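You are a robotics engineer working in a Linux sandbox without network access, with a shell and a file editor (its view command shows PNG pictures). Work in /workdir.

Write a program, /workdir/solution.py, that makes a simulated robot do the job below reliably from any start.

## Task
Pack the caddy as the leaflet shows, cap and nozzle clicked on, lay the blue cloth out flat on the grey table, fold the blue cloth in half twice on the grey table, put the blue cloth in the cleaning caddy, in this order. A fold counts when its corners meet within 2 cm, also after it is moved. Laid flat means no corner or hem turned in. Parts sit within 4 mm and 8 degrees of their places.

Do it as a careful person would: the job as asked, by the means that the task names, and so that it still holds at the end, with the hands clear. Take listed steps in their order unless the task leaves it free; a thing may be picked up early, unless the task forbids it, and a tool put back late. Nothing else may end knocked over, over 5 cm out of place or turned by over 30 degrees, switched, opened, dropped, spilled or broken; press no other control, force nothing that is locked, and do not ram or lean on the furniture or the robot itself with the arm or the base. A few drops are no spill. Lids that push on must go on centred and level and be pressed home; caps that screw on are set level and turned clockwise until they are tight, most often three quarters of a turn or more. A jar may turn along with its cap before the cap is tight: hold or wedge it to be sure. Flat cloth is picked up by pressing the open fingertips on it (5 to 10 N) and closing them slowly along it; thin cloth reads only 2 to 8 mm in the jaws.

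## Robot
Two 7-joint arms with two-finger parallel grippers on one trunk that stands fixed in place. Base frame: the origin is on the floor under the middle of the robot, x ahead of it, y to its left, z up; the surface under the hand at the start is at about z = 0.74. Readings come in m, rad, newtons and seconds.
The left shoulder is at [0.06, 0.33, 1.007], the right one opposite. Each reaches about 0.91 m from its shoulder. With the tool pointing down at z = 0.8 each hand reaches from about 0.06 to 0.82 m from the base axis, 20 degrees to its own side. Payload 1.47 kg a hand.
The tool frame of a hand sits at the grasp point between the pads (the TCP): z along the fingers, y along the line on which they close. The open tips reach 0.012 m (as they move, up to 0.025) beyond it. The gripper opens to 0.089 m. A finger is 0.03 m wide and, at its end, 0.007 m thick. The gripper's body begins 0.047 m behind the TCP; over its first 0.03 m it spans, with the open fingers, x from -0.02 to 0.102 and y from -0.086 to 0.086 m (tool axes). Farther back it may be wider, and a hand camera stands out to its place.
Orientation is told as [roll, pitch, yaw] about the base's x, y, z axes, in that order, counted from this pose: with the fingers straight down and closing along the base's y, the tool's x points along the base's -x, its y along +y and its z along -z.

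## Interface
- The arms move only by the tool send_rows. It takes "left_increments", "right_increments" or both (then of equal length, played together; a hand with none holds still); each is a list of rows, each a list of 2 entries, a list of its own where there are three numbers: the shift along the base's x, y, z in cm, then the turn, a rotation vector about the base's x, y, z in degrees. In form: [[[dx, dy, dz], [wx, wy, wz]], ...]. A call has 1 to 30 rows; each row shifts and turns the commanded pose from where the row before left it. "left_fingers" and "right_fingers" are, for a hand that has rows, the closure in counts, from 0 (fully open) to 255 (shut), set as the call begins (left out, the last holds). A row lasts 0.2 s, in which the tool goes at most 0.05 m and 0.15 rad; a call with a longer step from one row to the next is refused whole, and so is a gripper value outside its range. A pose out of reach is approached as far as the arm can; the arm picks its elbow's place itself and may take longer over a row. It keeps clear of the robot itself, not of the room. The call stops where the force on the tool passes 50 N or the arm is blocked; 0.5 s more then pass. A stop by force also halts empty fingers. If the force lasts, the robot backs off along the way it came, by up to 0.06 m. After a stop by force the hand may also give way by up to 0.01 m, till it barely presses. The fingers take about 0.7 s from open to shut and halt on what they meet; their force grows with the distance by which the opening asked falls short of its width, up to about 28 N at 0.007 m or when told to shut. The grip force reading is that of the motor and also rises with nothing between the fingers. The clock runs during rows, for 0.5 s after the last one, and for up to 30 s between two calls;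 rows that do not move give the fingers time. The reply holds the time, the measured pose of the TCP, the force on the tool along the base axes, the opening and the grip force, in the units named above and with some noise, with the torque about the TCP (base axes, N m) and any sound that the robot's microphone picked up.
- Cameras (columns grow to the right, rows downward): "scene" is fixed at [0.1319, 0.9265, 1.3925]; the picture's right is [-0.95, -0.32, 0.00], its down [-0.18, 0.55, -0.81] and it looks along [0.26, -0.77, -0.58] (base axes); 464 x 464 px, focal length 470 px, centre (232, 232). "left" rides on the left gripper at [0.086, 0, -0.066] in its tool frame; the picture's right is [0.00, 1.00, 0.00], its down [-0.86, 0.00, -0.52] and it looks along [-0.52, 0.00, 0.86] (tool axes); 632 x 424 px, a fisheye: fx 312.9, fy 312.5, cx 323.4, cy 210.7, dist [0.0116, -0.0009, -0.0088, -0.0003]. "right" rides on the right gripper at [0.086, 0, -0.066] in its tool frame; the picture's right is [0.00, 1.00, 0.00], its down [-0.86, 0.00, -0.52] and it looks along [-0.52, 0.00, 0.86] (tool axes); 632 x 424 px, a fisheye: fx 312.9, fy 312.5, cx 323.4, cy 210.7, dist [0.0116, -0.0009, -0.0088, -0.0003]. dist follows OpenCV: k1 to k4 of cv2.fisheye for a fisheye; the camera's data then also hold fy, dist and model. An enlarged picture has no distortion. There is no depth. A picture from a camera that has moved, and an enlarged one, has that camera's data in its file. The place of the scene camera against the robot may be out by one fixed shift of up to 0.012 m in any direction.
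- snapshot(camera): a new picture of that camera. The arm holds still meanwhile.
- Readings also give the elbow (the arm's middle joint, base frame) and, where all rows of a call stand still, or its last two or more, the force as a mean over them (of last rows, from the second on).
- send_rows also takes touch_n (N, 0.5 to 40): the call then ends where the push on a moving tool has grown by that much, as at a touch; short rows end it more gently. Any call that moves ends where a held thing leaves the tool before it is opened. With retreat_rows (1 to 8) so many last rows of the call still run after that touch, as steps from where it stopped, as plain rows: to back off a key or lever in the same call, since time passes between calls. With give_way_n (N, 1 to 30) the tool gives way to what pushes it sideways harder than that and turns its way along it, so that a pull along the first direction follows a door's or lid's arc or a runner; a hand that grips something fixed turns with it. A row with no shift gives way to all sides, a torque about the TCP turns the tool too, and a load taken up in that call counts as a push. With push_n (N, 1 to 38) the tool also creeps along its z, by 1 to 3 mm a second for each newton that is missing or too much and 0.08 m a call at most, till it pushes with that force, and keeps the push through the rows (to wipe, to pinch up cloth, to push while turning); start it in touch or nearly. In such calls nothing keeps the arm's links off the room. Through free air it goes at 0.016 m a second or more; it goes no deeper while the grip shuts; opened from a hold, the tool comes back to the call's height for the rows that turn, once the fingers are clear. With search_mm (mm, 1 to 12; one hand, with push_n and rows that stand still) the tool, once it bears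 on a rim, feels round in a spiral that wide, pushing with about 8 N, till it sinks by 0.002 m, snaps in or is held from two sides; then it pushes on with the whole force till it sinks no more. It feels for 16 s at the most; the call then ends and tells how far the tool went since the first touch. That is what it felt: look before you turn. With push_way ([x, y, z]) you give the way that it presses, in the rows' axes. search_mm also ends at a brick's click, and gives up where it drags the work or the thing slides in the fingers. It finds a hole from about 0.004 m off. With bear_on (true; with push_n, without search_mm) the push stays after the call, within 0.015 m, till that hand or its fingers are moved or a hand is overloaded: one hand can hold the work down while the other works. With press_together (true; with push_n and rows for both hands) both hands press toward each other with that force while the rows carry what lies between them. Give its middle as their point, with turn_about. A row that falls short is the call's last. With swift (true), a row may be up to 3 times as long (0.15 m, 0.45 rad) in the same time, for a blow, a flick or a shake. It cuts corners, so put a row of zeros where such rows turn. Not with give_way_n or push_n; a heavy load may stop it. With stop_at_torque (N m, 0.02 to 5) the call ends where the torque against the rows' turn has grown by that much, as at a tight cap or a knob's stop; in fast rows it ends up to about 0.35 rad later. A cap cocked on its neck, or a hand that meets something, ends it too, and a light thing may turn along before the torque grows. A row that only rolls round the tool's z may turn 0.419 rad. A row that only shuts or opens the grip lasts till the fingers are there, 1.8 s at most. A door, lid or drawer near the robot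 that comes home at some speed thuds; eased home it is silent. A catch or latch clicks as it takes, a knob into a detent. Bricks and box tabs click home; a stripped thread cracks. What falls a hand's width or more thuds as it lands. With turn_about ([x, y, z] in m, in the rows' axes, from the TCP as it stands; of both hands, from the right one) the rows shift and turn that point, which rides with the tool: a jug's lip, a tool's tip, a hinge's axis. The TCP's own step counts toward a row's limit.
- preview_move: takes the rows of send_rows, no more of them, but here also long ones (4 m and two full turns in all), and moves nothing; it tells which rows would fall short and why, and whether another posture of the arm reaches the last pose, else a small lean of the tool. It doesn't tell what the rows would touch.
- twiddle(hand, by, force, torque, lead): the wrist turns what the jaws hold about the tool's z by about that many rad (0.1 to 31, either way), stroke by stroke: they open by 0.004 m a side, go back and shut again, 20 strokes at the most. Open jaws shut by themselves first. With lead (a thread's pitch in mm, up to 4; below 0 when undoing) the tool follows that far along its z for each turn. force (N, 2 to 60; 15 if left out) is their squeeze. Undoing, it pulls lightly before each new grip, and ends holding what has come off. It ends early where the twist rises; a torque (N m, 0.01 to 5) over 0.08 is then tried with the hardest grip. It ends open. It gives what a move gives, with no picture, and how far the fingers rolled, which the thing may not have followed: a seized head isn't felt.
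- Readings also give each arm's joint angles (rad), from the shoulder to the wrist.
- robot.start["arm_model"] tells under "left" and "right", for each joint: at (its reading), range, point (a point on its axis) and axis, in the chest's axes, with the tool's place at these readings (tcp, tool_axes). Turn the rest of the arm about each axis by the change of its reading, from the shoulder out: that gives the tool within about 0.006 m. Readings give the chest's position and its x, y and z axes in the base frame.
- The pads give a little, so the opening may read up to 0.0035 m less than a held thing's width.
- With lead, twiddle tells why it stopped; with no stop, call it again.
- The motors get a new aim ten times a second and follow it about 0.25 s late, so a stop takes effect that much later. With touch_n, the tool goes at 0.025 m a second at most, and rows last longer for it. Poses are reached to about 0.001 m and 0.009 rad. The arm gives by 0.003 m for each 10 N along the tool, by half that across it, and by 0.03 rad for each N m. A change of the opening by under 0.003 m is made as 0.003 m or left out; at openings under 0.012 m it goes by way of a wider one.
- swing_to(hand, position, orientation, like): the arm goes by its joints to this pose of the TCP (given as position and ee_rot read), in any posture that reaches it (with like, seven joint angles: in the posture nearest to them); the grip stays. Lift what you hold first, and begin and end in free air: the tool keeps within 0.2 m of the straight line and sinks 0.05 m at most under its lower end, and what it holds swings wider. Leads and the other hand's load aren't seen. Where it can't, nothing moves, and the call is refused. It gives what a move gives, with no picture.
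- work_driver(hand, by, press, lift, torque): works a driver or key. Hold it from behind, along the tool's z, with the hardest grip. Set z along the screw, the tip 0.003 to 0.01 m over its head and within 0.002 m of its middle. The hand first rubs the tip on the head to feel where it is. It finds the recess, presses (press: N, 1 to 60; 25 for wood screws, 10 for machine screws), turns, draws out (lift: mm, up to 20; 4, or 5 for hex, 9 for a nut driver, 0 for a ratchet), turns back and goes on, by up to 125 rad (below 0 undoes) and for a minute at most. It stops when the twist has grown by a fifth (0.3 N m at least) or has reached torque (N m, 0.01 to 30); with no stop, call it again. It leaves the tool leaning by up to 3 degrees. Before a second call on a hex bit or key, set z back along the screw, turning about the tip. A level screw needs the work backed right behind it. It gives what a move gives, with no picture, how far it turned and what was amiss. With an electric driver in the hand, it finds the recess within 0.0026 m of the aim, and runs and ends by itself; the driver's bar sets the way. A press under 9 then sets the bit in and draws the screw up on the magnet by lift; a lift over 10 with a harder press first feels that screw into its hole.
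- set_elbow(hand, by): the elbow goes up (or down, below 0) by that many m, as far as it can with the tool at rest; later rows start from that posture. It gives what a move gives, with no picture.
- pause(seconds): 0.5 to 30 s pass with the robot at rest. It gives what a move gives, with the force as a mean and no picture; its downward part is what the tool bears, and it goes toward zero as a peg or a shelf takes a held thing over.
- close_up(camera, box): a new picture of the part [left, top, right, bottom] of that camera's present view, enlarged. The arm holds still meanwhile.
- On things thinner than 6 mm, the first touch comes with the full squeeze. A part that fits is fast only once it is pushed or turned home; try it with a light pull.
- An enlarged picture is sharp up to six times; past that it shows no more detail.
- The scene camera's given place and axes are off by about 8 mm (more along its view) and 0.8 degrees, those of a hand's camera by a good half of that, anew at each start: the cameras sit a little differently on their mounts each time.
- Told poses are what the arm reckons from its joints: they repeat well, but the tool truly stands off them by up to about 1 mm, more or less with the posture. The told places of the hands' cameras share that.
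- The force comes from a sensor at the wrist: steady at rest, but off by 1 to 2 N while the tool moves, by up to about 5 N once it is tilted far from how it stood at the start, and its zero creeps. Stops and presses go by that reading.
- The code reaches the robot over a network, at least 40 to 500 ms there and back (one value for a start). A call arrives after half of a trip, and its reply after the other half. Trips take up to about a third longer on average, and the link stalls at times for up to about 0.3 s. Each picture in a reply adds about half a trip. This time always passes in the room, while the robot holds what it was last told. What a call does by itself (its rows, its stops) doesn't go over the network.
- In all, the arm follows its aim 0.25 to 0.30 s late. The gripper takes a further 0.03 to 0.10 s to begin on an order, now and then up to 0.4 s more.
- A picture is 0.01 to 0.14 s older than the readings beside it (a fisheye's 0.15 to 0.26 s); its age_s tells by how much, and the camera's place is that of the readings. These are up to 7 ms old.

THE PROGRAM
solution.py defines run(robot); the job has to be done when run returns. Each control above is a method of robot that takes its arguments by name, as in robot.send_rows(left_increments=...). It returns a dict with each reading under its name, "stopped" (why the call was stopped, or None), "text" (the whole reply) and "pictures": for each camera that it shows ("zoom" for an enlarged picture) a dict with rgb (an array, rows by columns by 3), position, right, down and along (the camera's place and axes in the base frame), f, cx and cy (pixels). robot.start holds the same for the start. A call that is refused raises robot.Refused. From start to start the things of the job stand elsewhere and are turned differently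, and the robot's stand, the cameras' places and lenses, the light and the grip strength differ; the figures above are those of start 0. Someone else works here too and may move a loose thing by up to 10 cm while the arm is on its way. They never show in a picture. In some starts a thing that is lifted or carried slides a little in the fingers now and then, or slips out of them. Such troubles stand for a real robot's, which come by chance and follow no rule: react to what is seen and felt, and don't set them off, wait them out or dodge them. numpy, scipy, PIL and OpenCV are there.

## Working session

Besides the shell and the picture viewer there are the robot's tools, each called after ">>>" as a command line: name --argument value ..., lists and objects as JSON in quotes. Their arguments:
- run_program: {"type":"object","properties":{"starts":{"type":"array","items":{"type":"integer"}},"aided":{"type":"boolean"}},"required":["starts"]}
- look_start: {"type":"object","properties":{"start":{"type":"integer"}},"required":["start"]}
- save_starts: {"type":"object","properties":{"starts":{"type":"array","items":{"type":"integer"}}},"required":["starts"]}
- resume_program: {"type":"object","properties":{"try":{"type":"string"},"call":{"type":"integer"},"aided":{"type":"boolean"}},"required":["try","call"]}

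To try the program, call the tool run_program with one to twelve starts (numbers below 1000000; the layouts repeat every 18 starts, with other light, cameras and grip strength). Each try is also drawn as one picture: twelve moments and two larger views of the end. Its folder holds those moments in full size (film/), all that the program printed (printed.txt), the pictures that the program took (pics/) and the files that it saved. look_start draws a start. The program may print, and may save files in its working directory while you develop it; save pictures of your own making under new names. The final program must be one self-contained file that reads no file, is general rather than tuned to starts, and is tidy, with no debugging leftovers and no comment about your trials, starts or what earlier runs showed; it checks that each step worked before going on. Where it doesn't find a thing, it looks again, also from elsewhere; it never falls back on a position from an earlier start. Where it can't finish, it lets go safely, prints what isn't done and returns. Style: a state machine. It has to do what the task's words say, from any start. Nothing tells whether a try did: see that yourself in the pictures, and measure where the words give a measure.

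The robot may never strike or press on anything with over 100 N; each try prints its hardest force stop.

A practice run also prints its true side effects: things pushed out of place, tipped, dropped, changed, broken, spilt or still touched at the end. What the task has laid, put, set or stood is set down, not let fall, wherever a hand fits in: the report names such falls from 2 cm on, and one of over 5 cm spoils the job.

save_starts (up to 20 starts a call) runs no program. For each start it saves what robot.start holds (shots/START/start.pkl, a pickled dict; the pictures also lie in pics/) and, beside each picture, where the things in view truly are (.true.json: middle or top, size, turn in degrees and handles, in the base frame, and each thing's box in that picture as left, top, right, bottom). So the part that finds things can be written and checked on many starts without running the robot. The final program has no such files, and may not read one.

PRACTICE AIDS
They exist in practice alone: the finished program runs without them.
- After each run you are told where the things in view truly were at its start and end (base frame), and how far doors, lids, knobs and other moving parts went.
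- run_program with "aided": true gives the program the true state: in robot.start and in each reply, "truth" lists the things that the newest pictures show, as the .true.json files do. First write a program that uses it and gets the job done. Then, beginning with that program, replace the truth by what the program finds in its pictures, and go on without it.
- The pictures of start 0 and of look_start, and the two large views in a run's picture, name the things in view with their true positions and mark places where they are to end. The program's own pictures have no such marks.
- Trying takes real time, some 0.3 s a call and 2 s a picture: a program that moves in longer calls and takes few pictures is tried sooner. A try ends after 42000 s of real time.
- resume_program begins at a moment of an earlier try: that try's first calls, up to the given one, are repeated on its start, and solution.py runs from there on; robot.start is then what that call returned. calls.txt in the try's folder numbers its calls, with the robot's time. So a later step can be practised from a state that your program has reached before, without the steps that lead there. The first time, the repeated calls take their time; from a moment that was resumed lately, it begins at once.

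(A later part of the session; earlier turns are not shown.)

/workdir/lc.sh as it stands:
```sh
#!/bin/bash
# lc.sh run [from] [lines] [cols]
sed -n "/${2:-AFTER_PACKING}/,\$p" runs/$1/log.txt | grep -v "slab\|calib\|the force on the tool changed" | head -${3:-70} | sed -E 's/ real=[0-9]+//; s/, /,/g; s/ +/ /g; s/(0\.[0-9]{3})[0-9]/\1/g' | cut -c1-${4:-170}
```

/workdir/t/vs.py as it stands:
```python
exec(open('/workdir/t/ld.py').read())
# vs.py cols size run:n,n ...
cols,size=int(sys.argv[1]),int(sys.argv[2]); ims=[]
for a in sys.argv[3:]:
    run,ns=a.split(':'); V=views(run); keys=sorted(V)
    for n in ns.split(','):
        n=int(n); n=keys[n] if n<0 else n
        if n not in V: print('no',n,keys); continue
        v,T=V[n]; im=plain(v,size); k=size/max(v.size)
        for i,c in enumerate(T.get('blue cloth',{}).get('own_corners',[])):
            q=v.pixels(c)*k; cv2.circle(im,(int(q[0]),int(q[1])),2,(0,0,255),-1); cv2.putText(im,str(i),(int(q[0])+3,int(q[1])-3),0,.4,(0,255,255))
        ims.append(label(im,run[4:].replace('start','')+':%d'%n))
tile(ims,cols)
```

View /workdir/v/a.png

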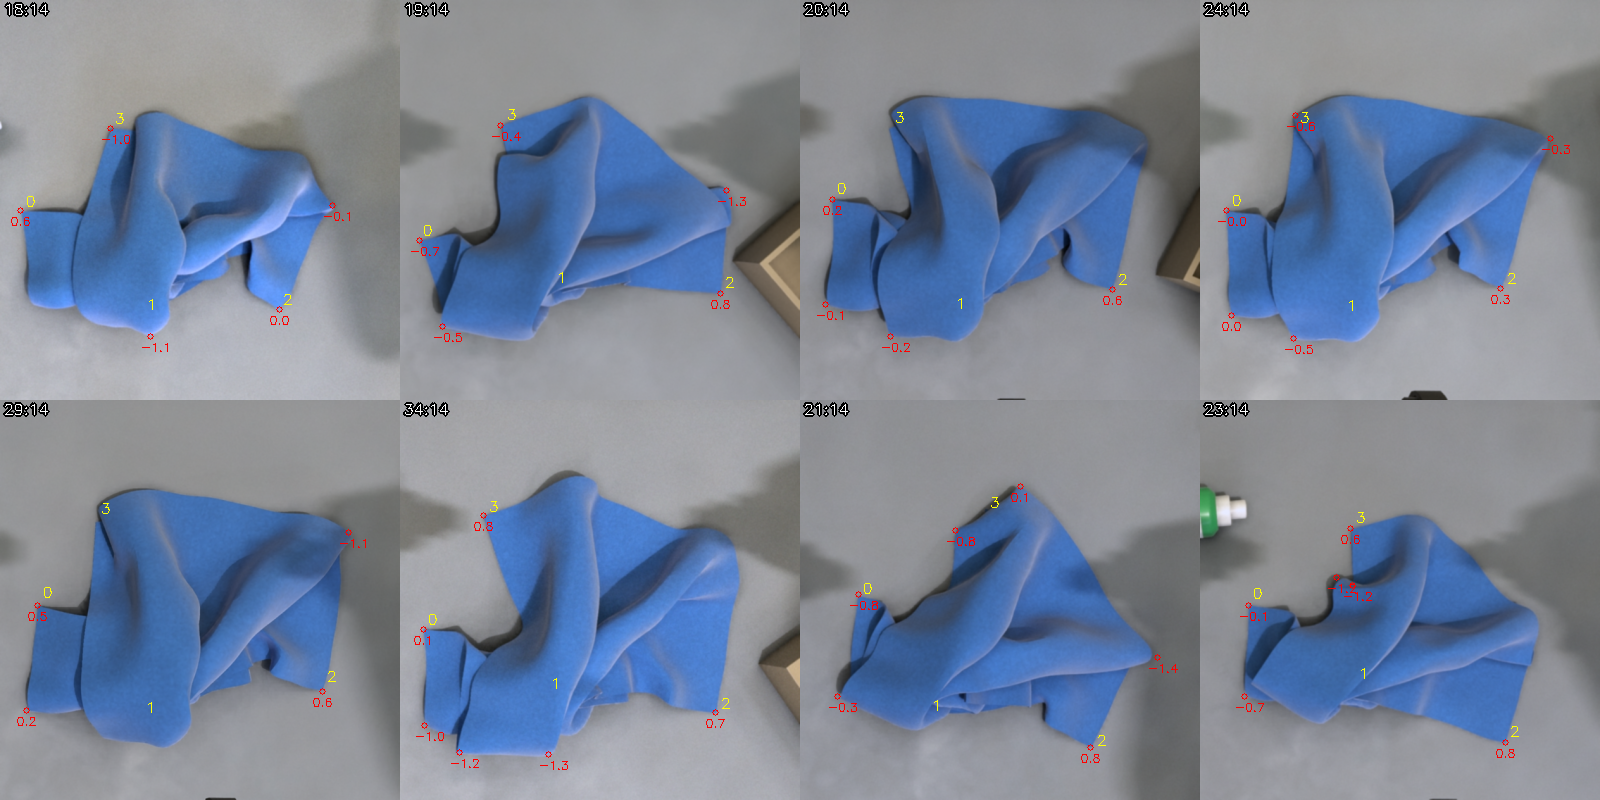

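```bash
cd /workdir; for s in 19 21 22 31; do echo "== $s"; ./lc.sh 025_start$s AFTER_PACKING 200 170 | grep -E "CHECK_FLAT|quad|DRAW_OUT|corner (l|r)" | head -17 | sed -E 's/gaps [0-9. ]+//' ; done
```

```text
== 19
 corner left None #17
 corner right C2[-1 2] s0.63 #18
 corner left C0[0 0] s-0.35 #26
 corner right C2[-1 2] s0.56 #27
 corner left C0[0 1] s0.40 #33
#38 t=72 DRAW_OUT apart 349 open 0.19 top 372 C [[714,311,211],[664,3,74],[712,-114,357],[724,176,222]]
#40 t=77 CHECK_FLAT apart 345 open 0.62 top 30 C [[460,314,30],[595,-1,9],[327,-116,5],[466,179,3]]
 quad len [157 346 288 367] dents [ 1 4 10 9] tips [ 6 20 30 16] ['C0[ 3 13]','--','C2[ 8 22]','C1[15 -8]'] #43
 corner left C1[6 1] s0.15 #50
 corner right C2[-10 -3] s-0.21 #51
#56 t=108 DRAW_OUT apart 321 open 0.12 top 385 C [[204,229,35],[226,256,357],[227,-78,352],[241,-83,102]]
#58 t=115 CHECK_FLAT apart 317 open 0.97 top 24 C [[276,239,1],[630,261,2],[644,-85,1],[329,-96,1]]
 quad len [361 353 335 348] dents [ 2 18 1 3] tips [ 5 5 20 3] ['C1[2 1]','C0[-3 -1]','C3[-18 -17]','C2[1 0]'] #61
 corner left C1[0 3] s-0.72 #68
 corner right C2[-1 4] s-0.16 #69
#74 t=145 DRAW_OUT apart 311 open 0.10 top 369 C [[230,243,30],[227,251,353],[227,-95,351],[225,-85,59]]
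#76 t=152 CHECK_FLAT apart 308 open 0.98 top 12 C [[280,255,1],[632,243,1],[629,-98,1],[300,-82,1]]
== 21
 corner left -- s0.04 #17
 corner right C2[1 1] s0.81 #18
#23 t=53 DRAW_OUT apart 295 open 0.07 top 368 C [[224,130,32],[234,-196,33],[243,-228,353],[212,93,346]]
#25 t=59 CHECK_FLAT apart 292 open 0.98 top 9 C [[259,136,1],[301,-204,1],[652,-177,1],[582,138,1]]
 quad len [351 346 351 356] dents [ 1 2 5 28] tips [30 3 7 4] ['--','C0[ 3 -2]','C1[ 4 -5]','C2[ 2 -3]'] #28
 corner left C0[ 0 -1] s0.20 #35
 corner right C1[1 1] s0.13 #36
#41 t=91 DRAW_OUT apart 320 open 0.08 top 370 C [[699,137,354],[698,-218,355],[704,-222,32],[696,108,50]]
#43 t=97 CHECK_FLAT apart 316 open 1.00 top 13 C [[285,133,1],[286,-218,1],[640,-223,1],[632,112,1]]
 quad len [355 354 352 354] dents [13 1 3 12] tips [19 3 5 1] ['C3[12 18]','C0[4 0]','C1[ 3 -3]','C2[ 2 -1]'] #46
 corner left C0[ 1 -1] s0.31 #53
 corner right C1[1 1] s-0.11 #54
#59 t=126 DRAW_OUT apart 320 open 0.08 top 370 C [[699,139,355],[698,-217,355],[718,-221,32],[699,116,43]]
#61 t=131 CHECK_FLAT apart 316 open 1.00 top 18 C [[286,138,1],[284,-215,1],[627,-219,2],[632,115,1]]
 quad len [362 355 341 354] dents [13 1 3 18] tips [24 2 4 4] ['--','C0[ 4 -1]','C1[ 4 -2]','C2[ 2 -2]'] #64
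 corner left C0[0 0] s0.28 #71
 corner right C1[1 0] s-0.09 #72
== 22
 corner left C3[0 2] s-0.13 #17
 corner right C2[1 0] s-0.53 #18
#23 t=44 DRAW_OUT apart 309 open 0.08 top 374 C [[285,279,35],[210,-47,35],[221,-64,358],[260,256,339]]
#25 t=50 CHECK_FLAT apart 305 open 0.97 top 37 C [[311,277,1],[280,-68,1],[621,-116,1],[644,230,1]]
 quad len [343 345 351 358] dents [12 5 3 9] tips [14 2 7 5] ['C3[6 8]','C0[-2 -3]','C1[-7 -1]','C2[ 0 -3]'] #28
 corner left C3[-1 -1] s-0.65 #35
 corner right C2[ 0 -1] s-0.88 #36
#41 t=80 DRAW_OUT apart 320 open 0.05 top 370 C [[220,260,33],[223,-84,35],[216,-102,354],[225,242,341]]
#43 t=87 CHECK_FLAT apart 318 open 0.98 top 32 C [[269,260,1],[274,-87,1],[623,-99,1],[601,251,1]]
 quad len [347 344 355 360] dents [ 4 6 2 23] tips [25 3 8 5] ['C3[15 7]','C0[ 0 -4]','C1[-7 -1]','C2[-1 -2]'] #46
 corner left C0[0 0] s0.38 #53
 corner right C1[0 0] s0.24 #54
#59 t=115 DRAW_OUT apart 320 open 0.07 top 371 C [[753,201,357],[677,-148,354],[692,-154,33],[754,193,37]]
#61 t=121 CHECK_FLAT apart 317 open 0.96 top 8 C [[345,281,1],[276,-64,1],[588,-134,1],[658,211,1]]
 quad len [333 354 335 353] dents [0 1 3 0] tips [2 1 5 1] ['C3[14 -2]','C0[ 2 -2]','C1[-3 -3]','C2[12 -2]'] #64
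 corner left C0[0 1] s0.70 #66
 corner right C1[0 0] s-0.24 #67
== 31
 corner left C3[-1 -1] s0.66 #17
 corner right C2[1 0] s0.26 #18
#23 t=45 DRAW_OUT apart 321 open 0.08 top 371 C [[203,157,33],[224,-177,34],[247,-201,353],[209,150,354]]
#25 t=51 CHECK_FLAT apart 317 open 0.96 top 44 C [[289,171,1],[303,-178,1],[654,-158,1],[615,194,1]]
 quad len [338 342 358 356] dents [ 4 12 3 1] tips [ 1 14 9 3] ['C3[ 1 -1]','C0[ -9 -12]','C1[-4 -5]','C2[ 2 -3]'] #28
 corner left C3[0 0] s0.38 #35
 corner right C2[0 1] s0.33 #36
#41 t=81 DRAW_OUT apart 323 open 0.07 top 370 C [[188,153,32],[216,-183,35],[247,-202,352],[208,156,354]]
#43 t=88 CHECK_FLAT apart 320 open 0.96 top 42 C [[282,167,1],[305,-183,1],[655,-157,1],[610,198,1]]
 quad len [341 343 358 357] dents [ 3 10 2 3] tips [ 3 13 9 3] ['C3[ 3 -4]','C0[ -7 -12]','C1[-4 -4]','C2[ 3 -3]'] #46
 corner left C0[-1 -1] s0.51 #48
 corner right C1[-1 1] s0.47 #49
 quad len [177 359 176 358] dents [0 1 2 2] tips [4 2 2 2] ['--','C3[ 1 -1]','C2[4 1]','--'] #62
 corner right C2[-1 -1] s0.17 #64
 corner right C0[-1 -2] s0.08 #71
 quad len [178 177 180 180] dents [0 1 1 1] tips [2 1 1 2] ['--','--','C3[-1 0]','--'] #77
 corner right C0[-3 0] s-0.18 #80
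```

```bash
cd /workdir; python3 t/vs.py 4 380 025_start19:60,78 025_start21:27,45,63 025_start22:27,45,63 025_start31:27,45 025_start23:27 025_start34:27
```

```text
(no output)
```

View /workdir/v/a.png

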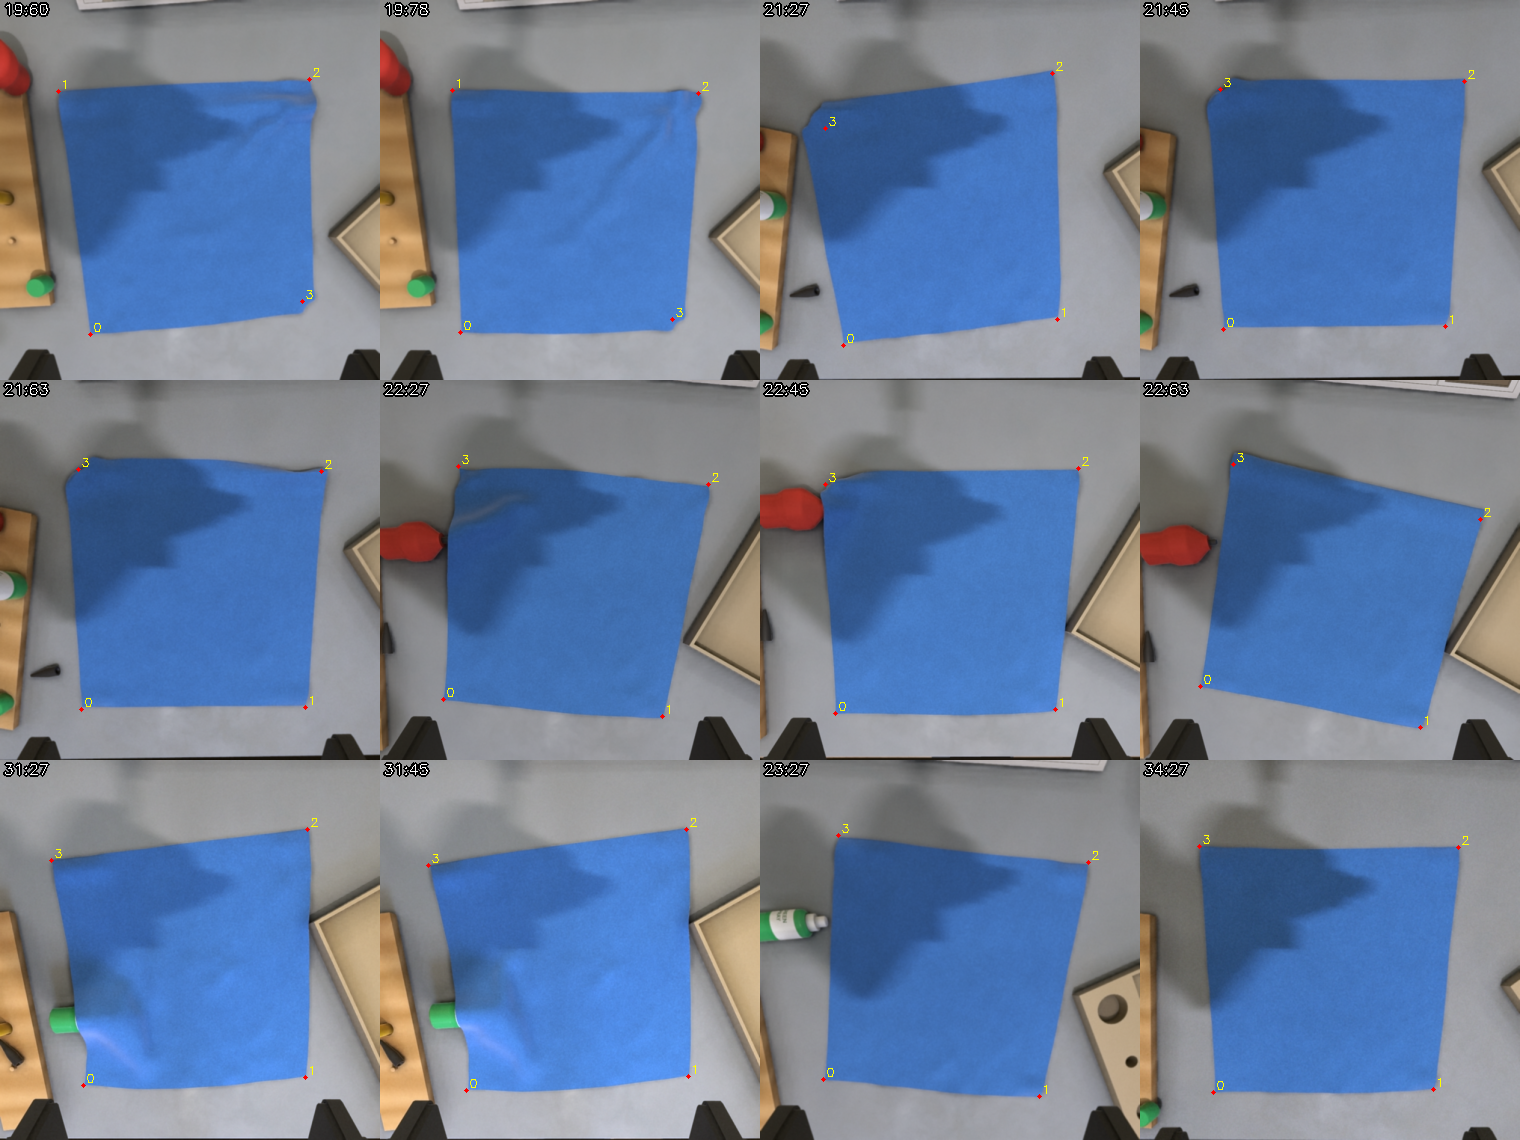

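```bash
cd /workdir; python3 t/vs.py 6 260 025_start21:17 025_start24:17 025_start18:18 025_start19:51,50 025_start20:50 025_start29:50,49 025_start22:17,18 025_start20:18,17 025_start24:18,36 025_start19:26 025_start31:17,18 025_start23:17
```

```text
(no output)
```

View /workdir/v/a.png

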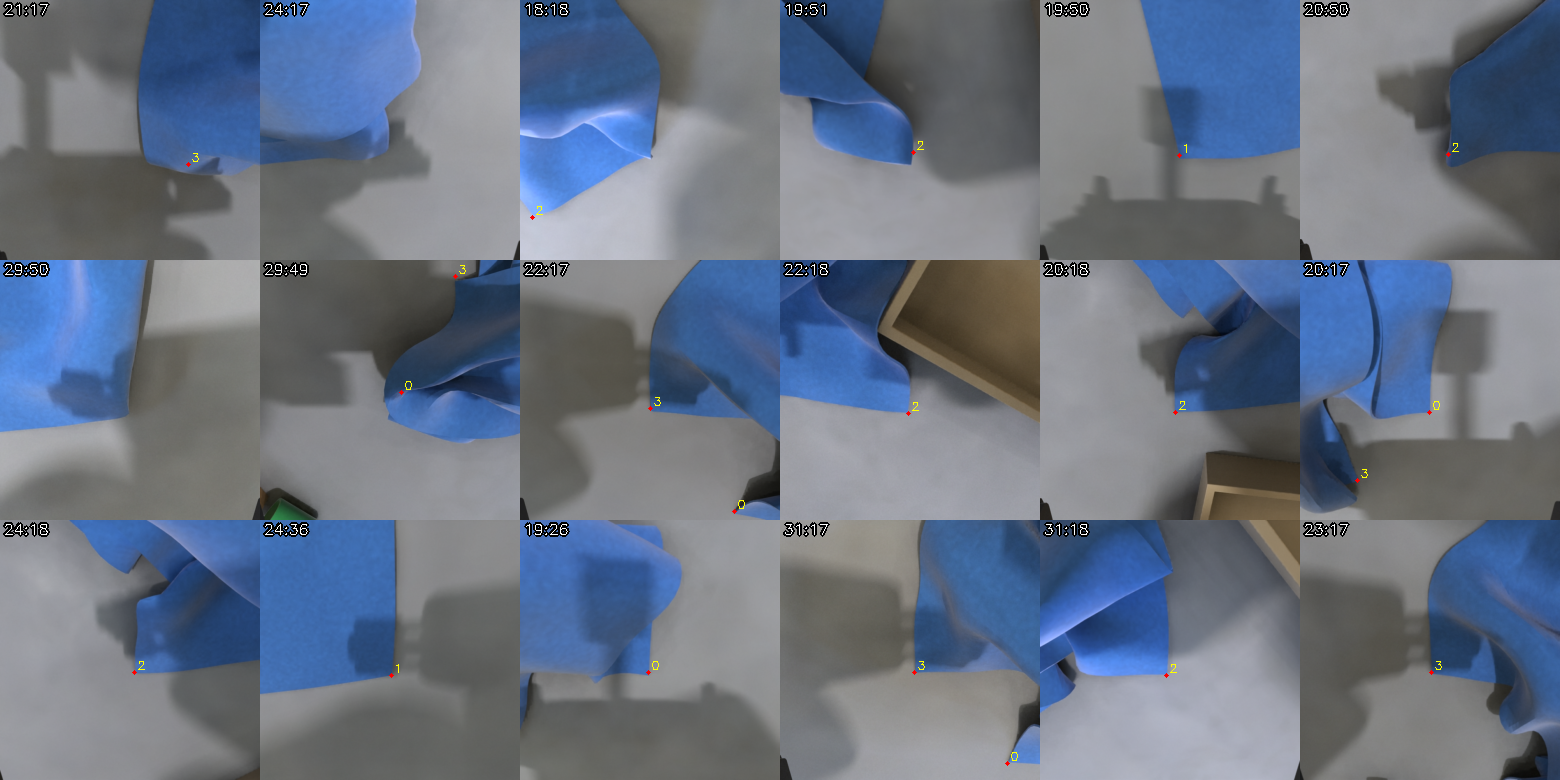

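```bash
cd /workdir; ls; wc -l src/*; cat src/a_base.py
```

```text
__pycache__
exp
lc.sh
lg.sh
mk.sh
mkp.sh
mkx.sh
mont.py
pics
runs
s2.sh
s3.sh
shots
solution.py
src
start0
summ.sh
t
tab.py
v
   262 src/a_base.py
   247 src/a_old.py
   225 src/b_sight.py
   417 src/c_parts.py
    14 src/camx.py
   141 src/d_room.py
    40 src/dev.py
    51 src/dev2.py
   183 src/e_plan.py
   269 src/f_cloth.py
   485 src/g_pack.py
   374 src/h_fold.py
    57 src/xlib.py
  2765 total
from collections import Counter
from dataclasses import dataclass, replace
from functools import cached_property
from itertools import product

import cv2
import numpy as np
from scipy.ndimage import gaussian_filter1d, maximum_filter1d
from scipy.spatial.transform import Rotation

HANDS = ("left", "right")
SIDE = {"left": 1, "right": -1}
UP = np.array([0.0, 0.0, 1.0])
TOOL_DOWN = np.diag([-1.0, 1.0, -1.0])
FULL_GAP = 0.0887
TABLE, BOARD_TOP, CADDY_TOP, HOLE_FLOOR = 0.74, 0.758, 0.769, 0.745
NEAR_EDGE, FAR_EDGE = 0.2, 0.78


# ---------------------------------------------------------------- geometry

def unit(v):
    v = np.asarray(v, float)
    return v / np.maximum(np.linalg.norm(v, axis=-1, keepdims=True), 1e-12)


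def turn(rotvec):
    return cv2.Rodrigues(np.asarray(rotvec, float))[0]


def rotvec(matrix):
    return Rotation.from_matrix(matrix).as_rotvec()


def angle(a, b):
    return float(np.arccos(np.clip(unit(a) @ unit(b), -1.0, 1.0)))


def heading(azimuth):
    return np.array([np.cos(azimuth), np.sin(azimuth), 0.0])


def azimuth_of(v):
    return float(np.arctan2(v[1], v[0]))


def at_height(point, z):
    return np.array([point[0], point[1], z])


def tool_axes(camera_side, lean=0.0):
    """Fingers down with the camera towards that azimuth; a positive lean lifts the camera."""
    x = heading(camera_side)
    return np.column_stack([x, np.cross(-UP, x), -UP]) @ turn([0.0, lean, 0.0])


def tip_length(gap):
    """How far the fingertips reach beyond the TCP at that opening."""
    return float(np.sqrt(0.055 ** 2 - (gap / 2 - 0.008) ** 2) - 0.0289)


def other(hand):
    return "left" if hand == "right" else "right"


# ---------------------------------------------------------------- the arms

class Arm:
    """Kinematics of one arm, from the model that the robot hands out; it works on many poses at once."""

    def __init__(self, start, hand):
        model = start["arm_model"][hand]
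        chest, axes = np.array(start["chest position"]), np.array(start["chest axes"])
        self.zero = np.array(model["at"])
        self.points = np.array(model["point"]) @ axes + chest
        self.axes = unit(np.array(model["axis"]) @ axes)
        self.skews = np.cross(np.eye(3), self.axes[:, None])
        self.tcp = np.array(model["tcp"]) @ axes + chest
        self.tool = Rotation.from_matrix((np.array(model["tool_axes"]) @ axes).T).as_matrix()
        self.shoulder = self.points[0]
        self.low, self.high = np.array(model["range"]).T
        self.low[[3, 5]], self.high[5] = (0.7, -1.2), 2.7

    def forward(self, q):
        R, t = np.tile(np.eye(3), (len(q), 1, 1)), np.zeros((len(q), 3))
        points, axes = np.empty((2, len(q), 7, 3))
        for i, skew in enumerate(self.skews):
            points[:, i], axes[:, i] = R @ self.points[i] + t, R @ self.axes[i]
            by = (q[:, i] - self.zero[i])[:, None, None]
            R = R @ (np.eye(3) + np.sin(by) * skew + (1 - np.cos(by)) * skew @ skew)
            t = points[:, i] - R @ self.points[i]
        return R @ self.tcp + t, R @ self.tool, points, axes

    def postures(self, p, R):
        """Joint angles for poses, with the elbow up and the wrist bent down; not a number where out of reach."""
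        away = p - 0.25 * R[..., 2] - self.shoulder
        q = np.tile([0.0, 0.0, 0.0, 1.9, 0.0, 1.24, 0.0], (len(p), 1))
        q[:, 0] = np.arctan2(away[:, 1], away[:, 0])
        _, tool, _, axes = self.forward(q)
        across = unit(R[..., 1] - R[:, 2:, 1] * (R[..., 2] - UP) / np.minimum(R[:, 2:, 2] - 1, -0.1))
        q[:, 6] = np.arctan2((np.cross(tool[..., 1], across) * axes[:, 6]).sum(1), (tool[..., 1] * across).sum(1))
        todo = np.flatnonzero(np.linalg.norm(away, axis=1) < 0.73)
        solved = np.zeros(len(p), bool)
        for _ in range(20):
            if not len(todo):
                break
            tcp, tool, points, axes = self.forward(q[todo])
            error = np.c_[p[todo] - tcp, 0.25 * rotvec(R[todo] @ tool.transpose(0, 2, 1)), -0.05 * q[todo, 2]]
            J = np.dstack([np.cross(axes, tcp[:, None] - points), 0.25 * axes, 0 * axes[..., :1]])
            J[:, 2, 6] = 0.05
            step = np.linalg.solve(J @ J.transpose(0, 2, 1) + 2e-4 * np.eye(7), J @ error[..., None])[..., 0]
            q[todo] += step * np.minimum(1.0, 0.6 / (np.abs(step).max(1, keepdims=True) + 1e-9))
            q[:, :6] = np.clip(q[:, :6], self.low[:6], self.high[:6])
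            solved[todo] = np.abs(error[:, :6]).max(1) < 5e-4
            todo = todo[~solved[todo]]
        q[:, 6] = (q[:, 6] + np.pi) % (2 * np.pi) - np.pi
        return np.where(solved[:, None], q, np.nan)

    def posture(self, p, R):
        return self.postures(np.array([p], float), np.array([R]))[0]

    def track(self, q, path):
        """The postures that the arm passes through on rows, where it always moves its joints as little as it can."""
        postures = [q]
        for (p, R), share in product(path, (0.5, 1.0)):
            tcp, tool, points, axes = (a[0] for a in self.forward(postures[-1][None]))
            J = np.c_[np.cross(axes, tcp - points), axes]
            error = share * np.r_[p - tcp, rotvec(R @ tool.T)]
            postures.append(postures[-1] + J @ np.linalg.solve(J.T @ J + 1e-4 * np.eye(6), error))
        return np.array(postures)

    def elbow(self, q):
        return self.forward(q[None])[2][0, 3]

    def spine(self, q):
        """Points along the arm from the shoulder to the hand."""
        joints = self.forward(np.nan_to_num(q))[2]
        return np.concatenate([np.linspace(joints[:, a], joints[:, b], 6, axis=1) for a, b in ((0, 3), (3, 5), (5, 6))], 1)

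    def slack(self, q):
        """Room left in the tightest joint, in rad; below zero where the pose can't be held."""
        return np.nan_to_num(np.minimum(q - self.low, self.high - q).min(-1), nan=-1.0)


class Body:
    """Moves the two arms and keeps the newest readings."""

    STEP, TURN = 0.048, 0.145

    def __init__(self, robot):
        self.robot = robot
        self.reading = robot.start
        self.arms = {hand: Arm(robot.start, hand) for hand in HANDS}

    def call(self, name, **arguments):
        reply = getattr(self.robot, name)(**arguments)
        if "left_position" in reply:
            self.reading = reply
        return reply

    def pose(self, hand):
        R = Rotation.from_euler("xyz", self.reading[hand + "_ee_rot"]).as_matrix() @ TOOL_DOWN
        return np.array(self.reading[hand + "_position"]), R

    def at(self, hand):
        return np.array(self.reading[hand + "_position"])

    def joints(self, hand):
        return np.array(self.reading[hand + "_joint angles"])

    def gap(self, hand):
        return self.reading[hand + "_finger_gap"]

    def force(self, hand):
        return np.array(self.reading[hand + "_force"])

    def follow(self, paths, gaps=None, **options):
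        """Plays lists of poses, a row each; gaps sets the jaws' openings as it begins."""
        count = max(len(path) for path in paths.values())
        rows = {}
        for hand, path in paths.items():
            poses = [self.pose(hand)] + list(path) + [path[-1]] * (count - len(path))
            rows[hand] = [[(100 * (b[0] - a[0])).tolist(), np.degrees(rotvec(b[1] @ a[1].T)).tolist()]
                          for a, b in zip(poses, poses[1:])]
        for first in range(0, count, 30):
            arguments = {hand + "_increments": rows[hand][first:first + 30] for hand in rows}
            for hand, gap in (gaps or {}).items():
                arguments[hand + "_fingers"] = int(np.clip(round(255 * (1 - gap / FULL_GAP)), 0, 255))
            reply = self.call("send_rows", **arguments, **options)
            if reply["stopped"]:
                break
        return reply

    def line(self, start, end, count):
        swing = rotvec(end[1] @ start[1].T)
        return [(start[0] + s * (end[0] - start[0]), turn(s * swing) @ start[1])
                for s in np.arange(1, count + 1) / count]

    def rows_needed(self, start, end, step):
        return max(1, int(np.ceil(max(np.linalg.norm(end[0] - start[0]) / step,
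                                      np.linalg.norm(rotvec(end[1] @ start[1].T)) / self.TURN))))

    def through(self, routes, step=STEP):
        """Rows along straight legs through the given poses, the hands keeping pace leg by leg."""
        paths = {hand: [] for hand in routes}
        last = {hand: self.pose(hand) for hand in routes}
        for leg in range(max(len(route) for route in routes.values())):
            ends = {hand: route[min(leg, len(route) - 1)] for hand, route in routes.items()}
            ends = {hand: (np.asarray(p, float), last[hand][1] if R is None else R) for hand, (p, R) in ends.items()}
            count = max(self.rows_needed(last[hand], ends[hand], step) for hand in routes)
            for hand in routes:
                paths[hand] += self.line(last[hand], ends[hand], count)
            last = ends
        return paths

    def rows_along(self, hand, poses, step=STEP):
        """Rows at an even pace along a chain of poses, keeping its sharp corners."""
        poses = [self.pose(hand)] + poses
        path, kept = [], poses[0]
        for pose, after in zip(poses[1:], poses[2:] + [None]):
            straight = after is not None and angle(pose[0] - kept[0], after[0] - pose[0]) < 0.5
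            if not (straight and self.rows_needed(kept, after, step) == 1) and not np.allclose(pose[0], kept[0], atol=1e-6):
                path, kept = path + self.line(kept, pose, self.rows_needed(kept, pose, step)), pose
        return path

    def move(self, hand, p, R=None, gap=None, step=STEP, **options):
        return self.follow(self.through({hand: [(p, R)]}, step), None if gap is None else {hand: gap}, **options)

    def still(self, hands, rows, gaps=None, **options):
        return self.follow({hand: [self.pose(hand)] * rows for hand in hands}, gaps, **options)

    def way_round(self, hand, p, R, pieces=10):
        """Poses on the way to a pose that keep the joints off their stops."""
        arm, now = self.arms[hand], self.joints(hand)
        goal = arm.posture(p, R)
        if np.isnan(goal[0]):
            return self.line(self.pose(hand), (p, R), pieces)
        shares = np.arange(pieces + 1)[:, None] / pieces
        places, turns, _, _ = arm.forward(now + shares * (goal - now))
        places[:, 2] = self.at(hand)[2] + shares[:, 0] * (p[2] - self.at(hand)[2])
        return list(zip(places[1:-1], turns[1:-1])) + [(p, R)]

    def keeps_posture(self, hand, path):
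        """Whether those rows leave the elbow up and the joints off their stops."""
        arm = self.arms[hand]
        passed, usual = arm.track(self.joints(hand), path), arm.posture(*path[-1])
        return np.isnan(usual[0]) or (np.abs(passed[4:, [0, 6]]).max(initial=0) < arm.high[0] - 0.02
                                      and arm.slack(passed[-1]) > min(0.15, arm.slack(usual) - 0.08)
                                      and arm.elbow(passed[-1])[2] > arm.elbow(usual)[2] - 0.1)

    def swing(self, hand, p, R):
        """Goes by the joints into the usual posture for a pose, and tells whether the robot would."""
        like, orientation = self.arms[hand].posture(p, R), Rotation.from_matrix(R @ TOOL_DOWN).as_euler("xyz")
        try:
            return not np.isnan(like[0]) and not self.call("swing_to", hand=hand, position=np.asarray(p).tolist(),
                                                           orientation=orientation.tolist(), like=like.tolist())["stopped"]
        except self.robot.Refused:
            return False

    def is_at(self, hand, p, R, within=0.003):
        now, turned = self.pose(hand)
        return np.linalg.norm(now - p) < within and np.linalg.norm(rotvec(R @ turned.T)) < 12 * within
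```

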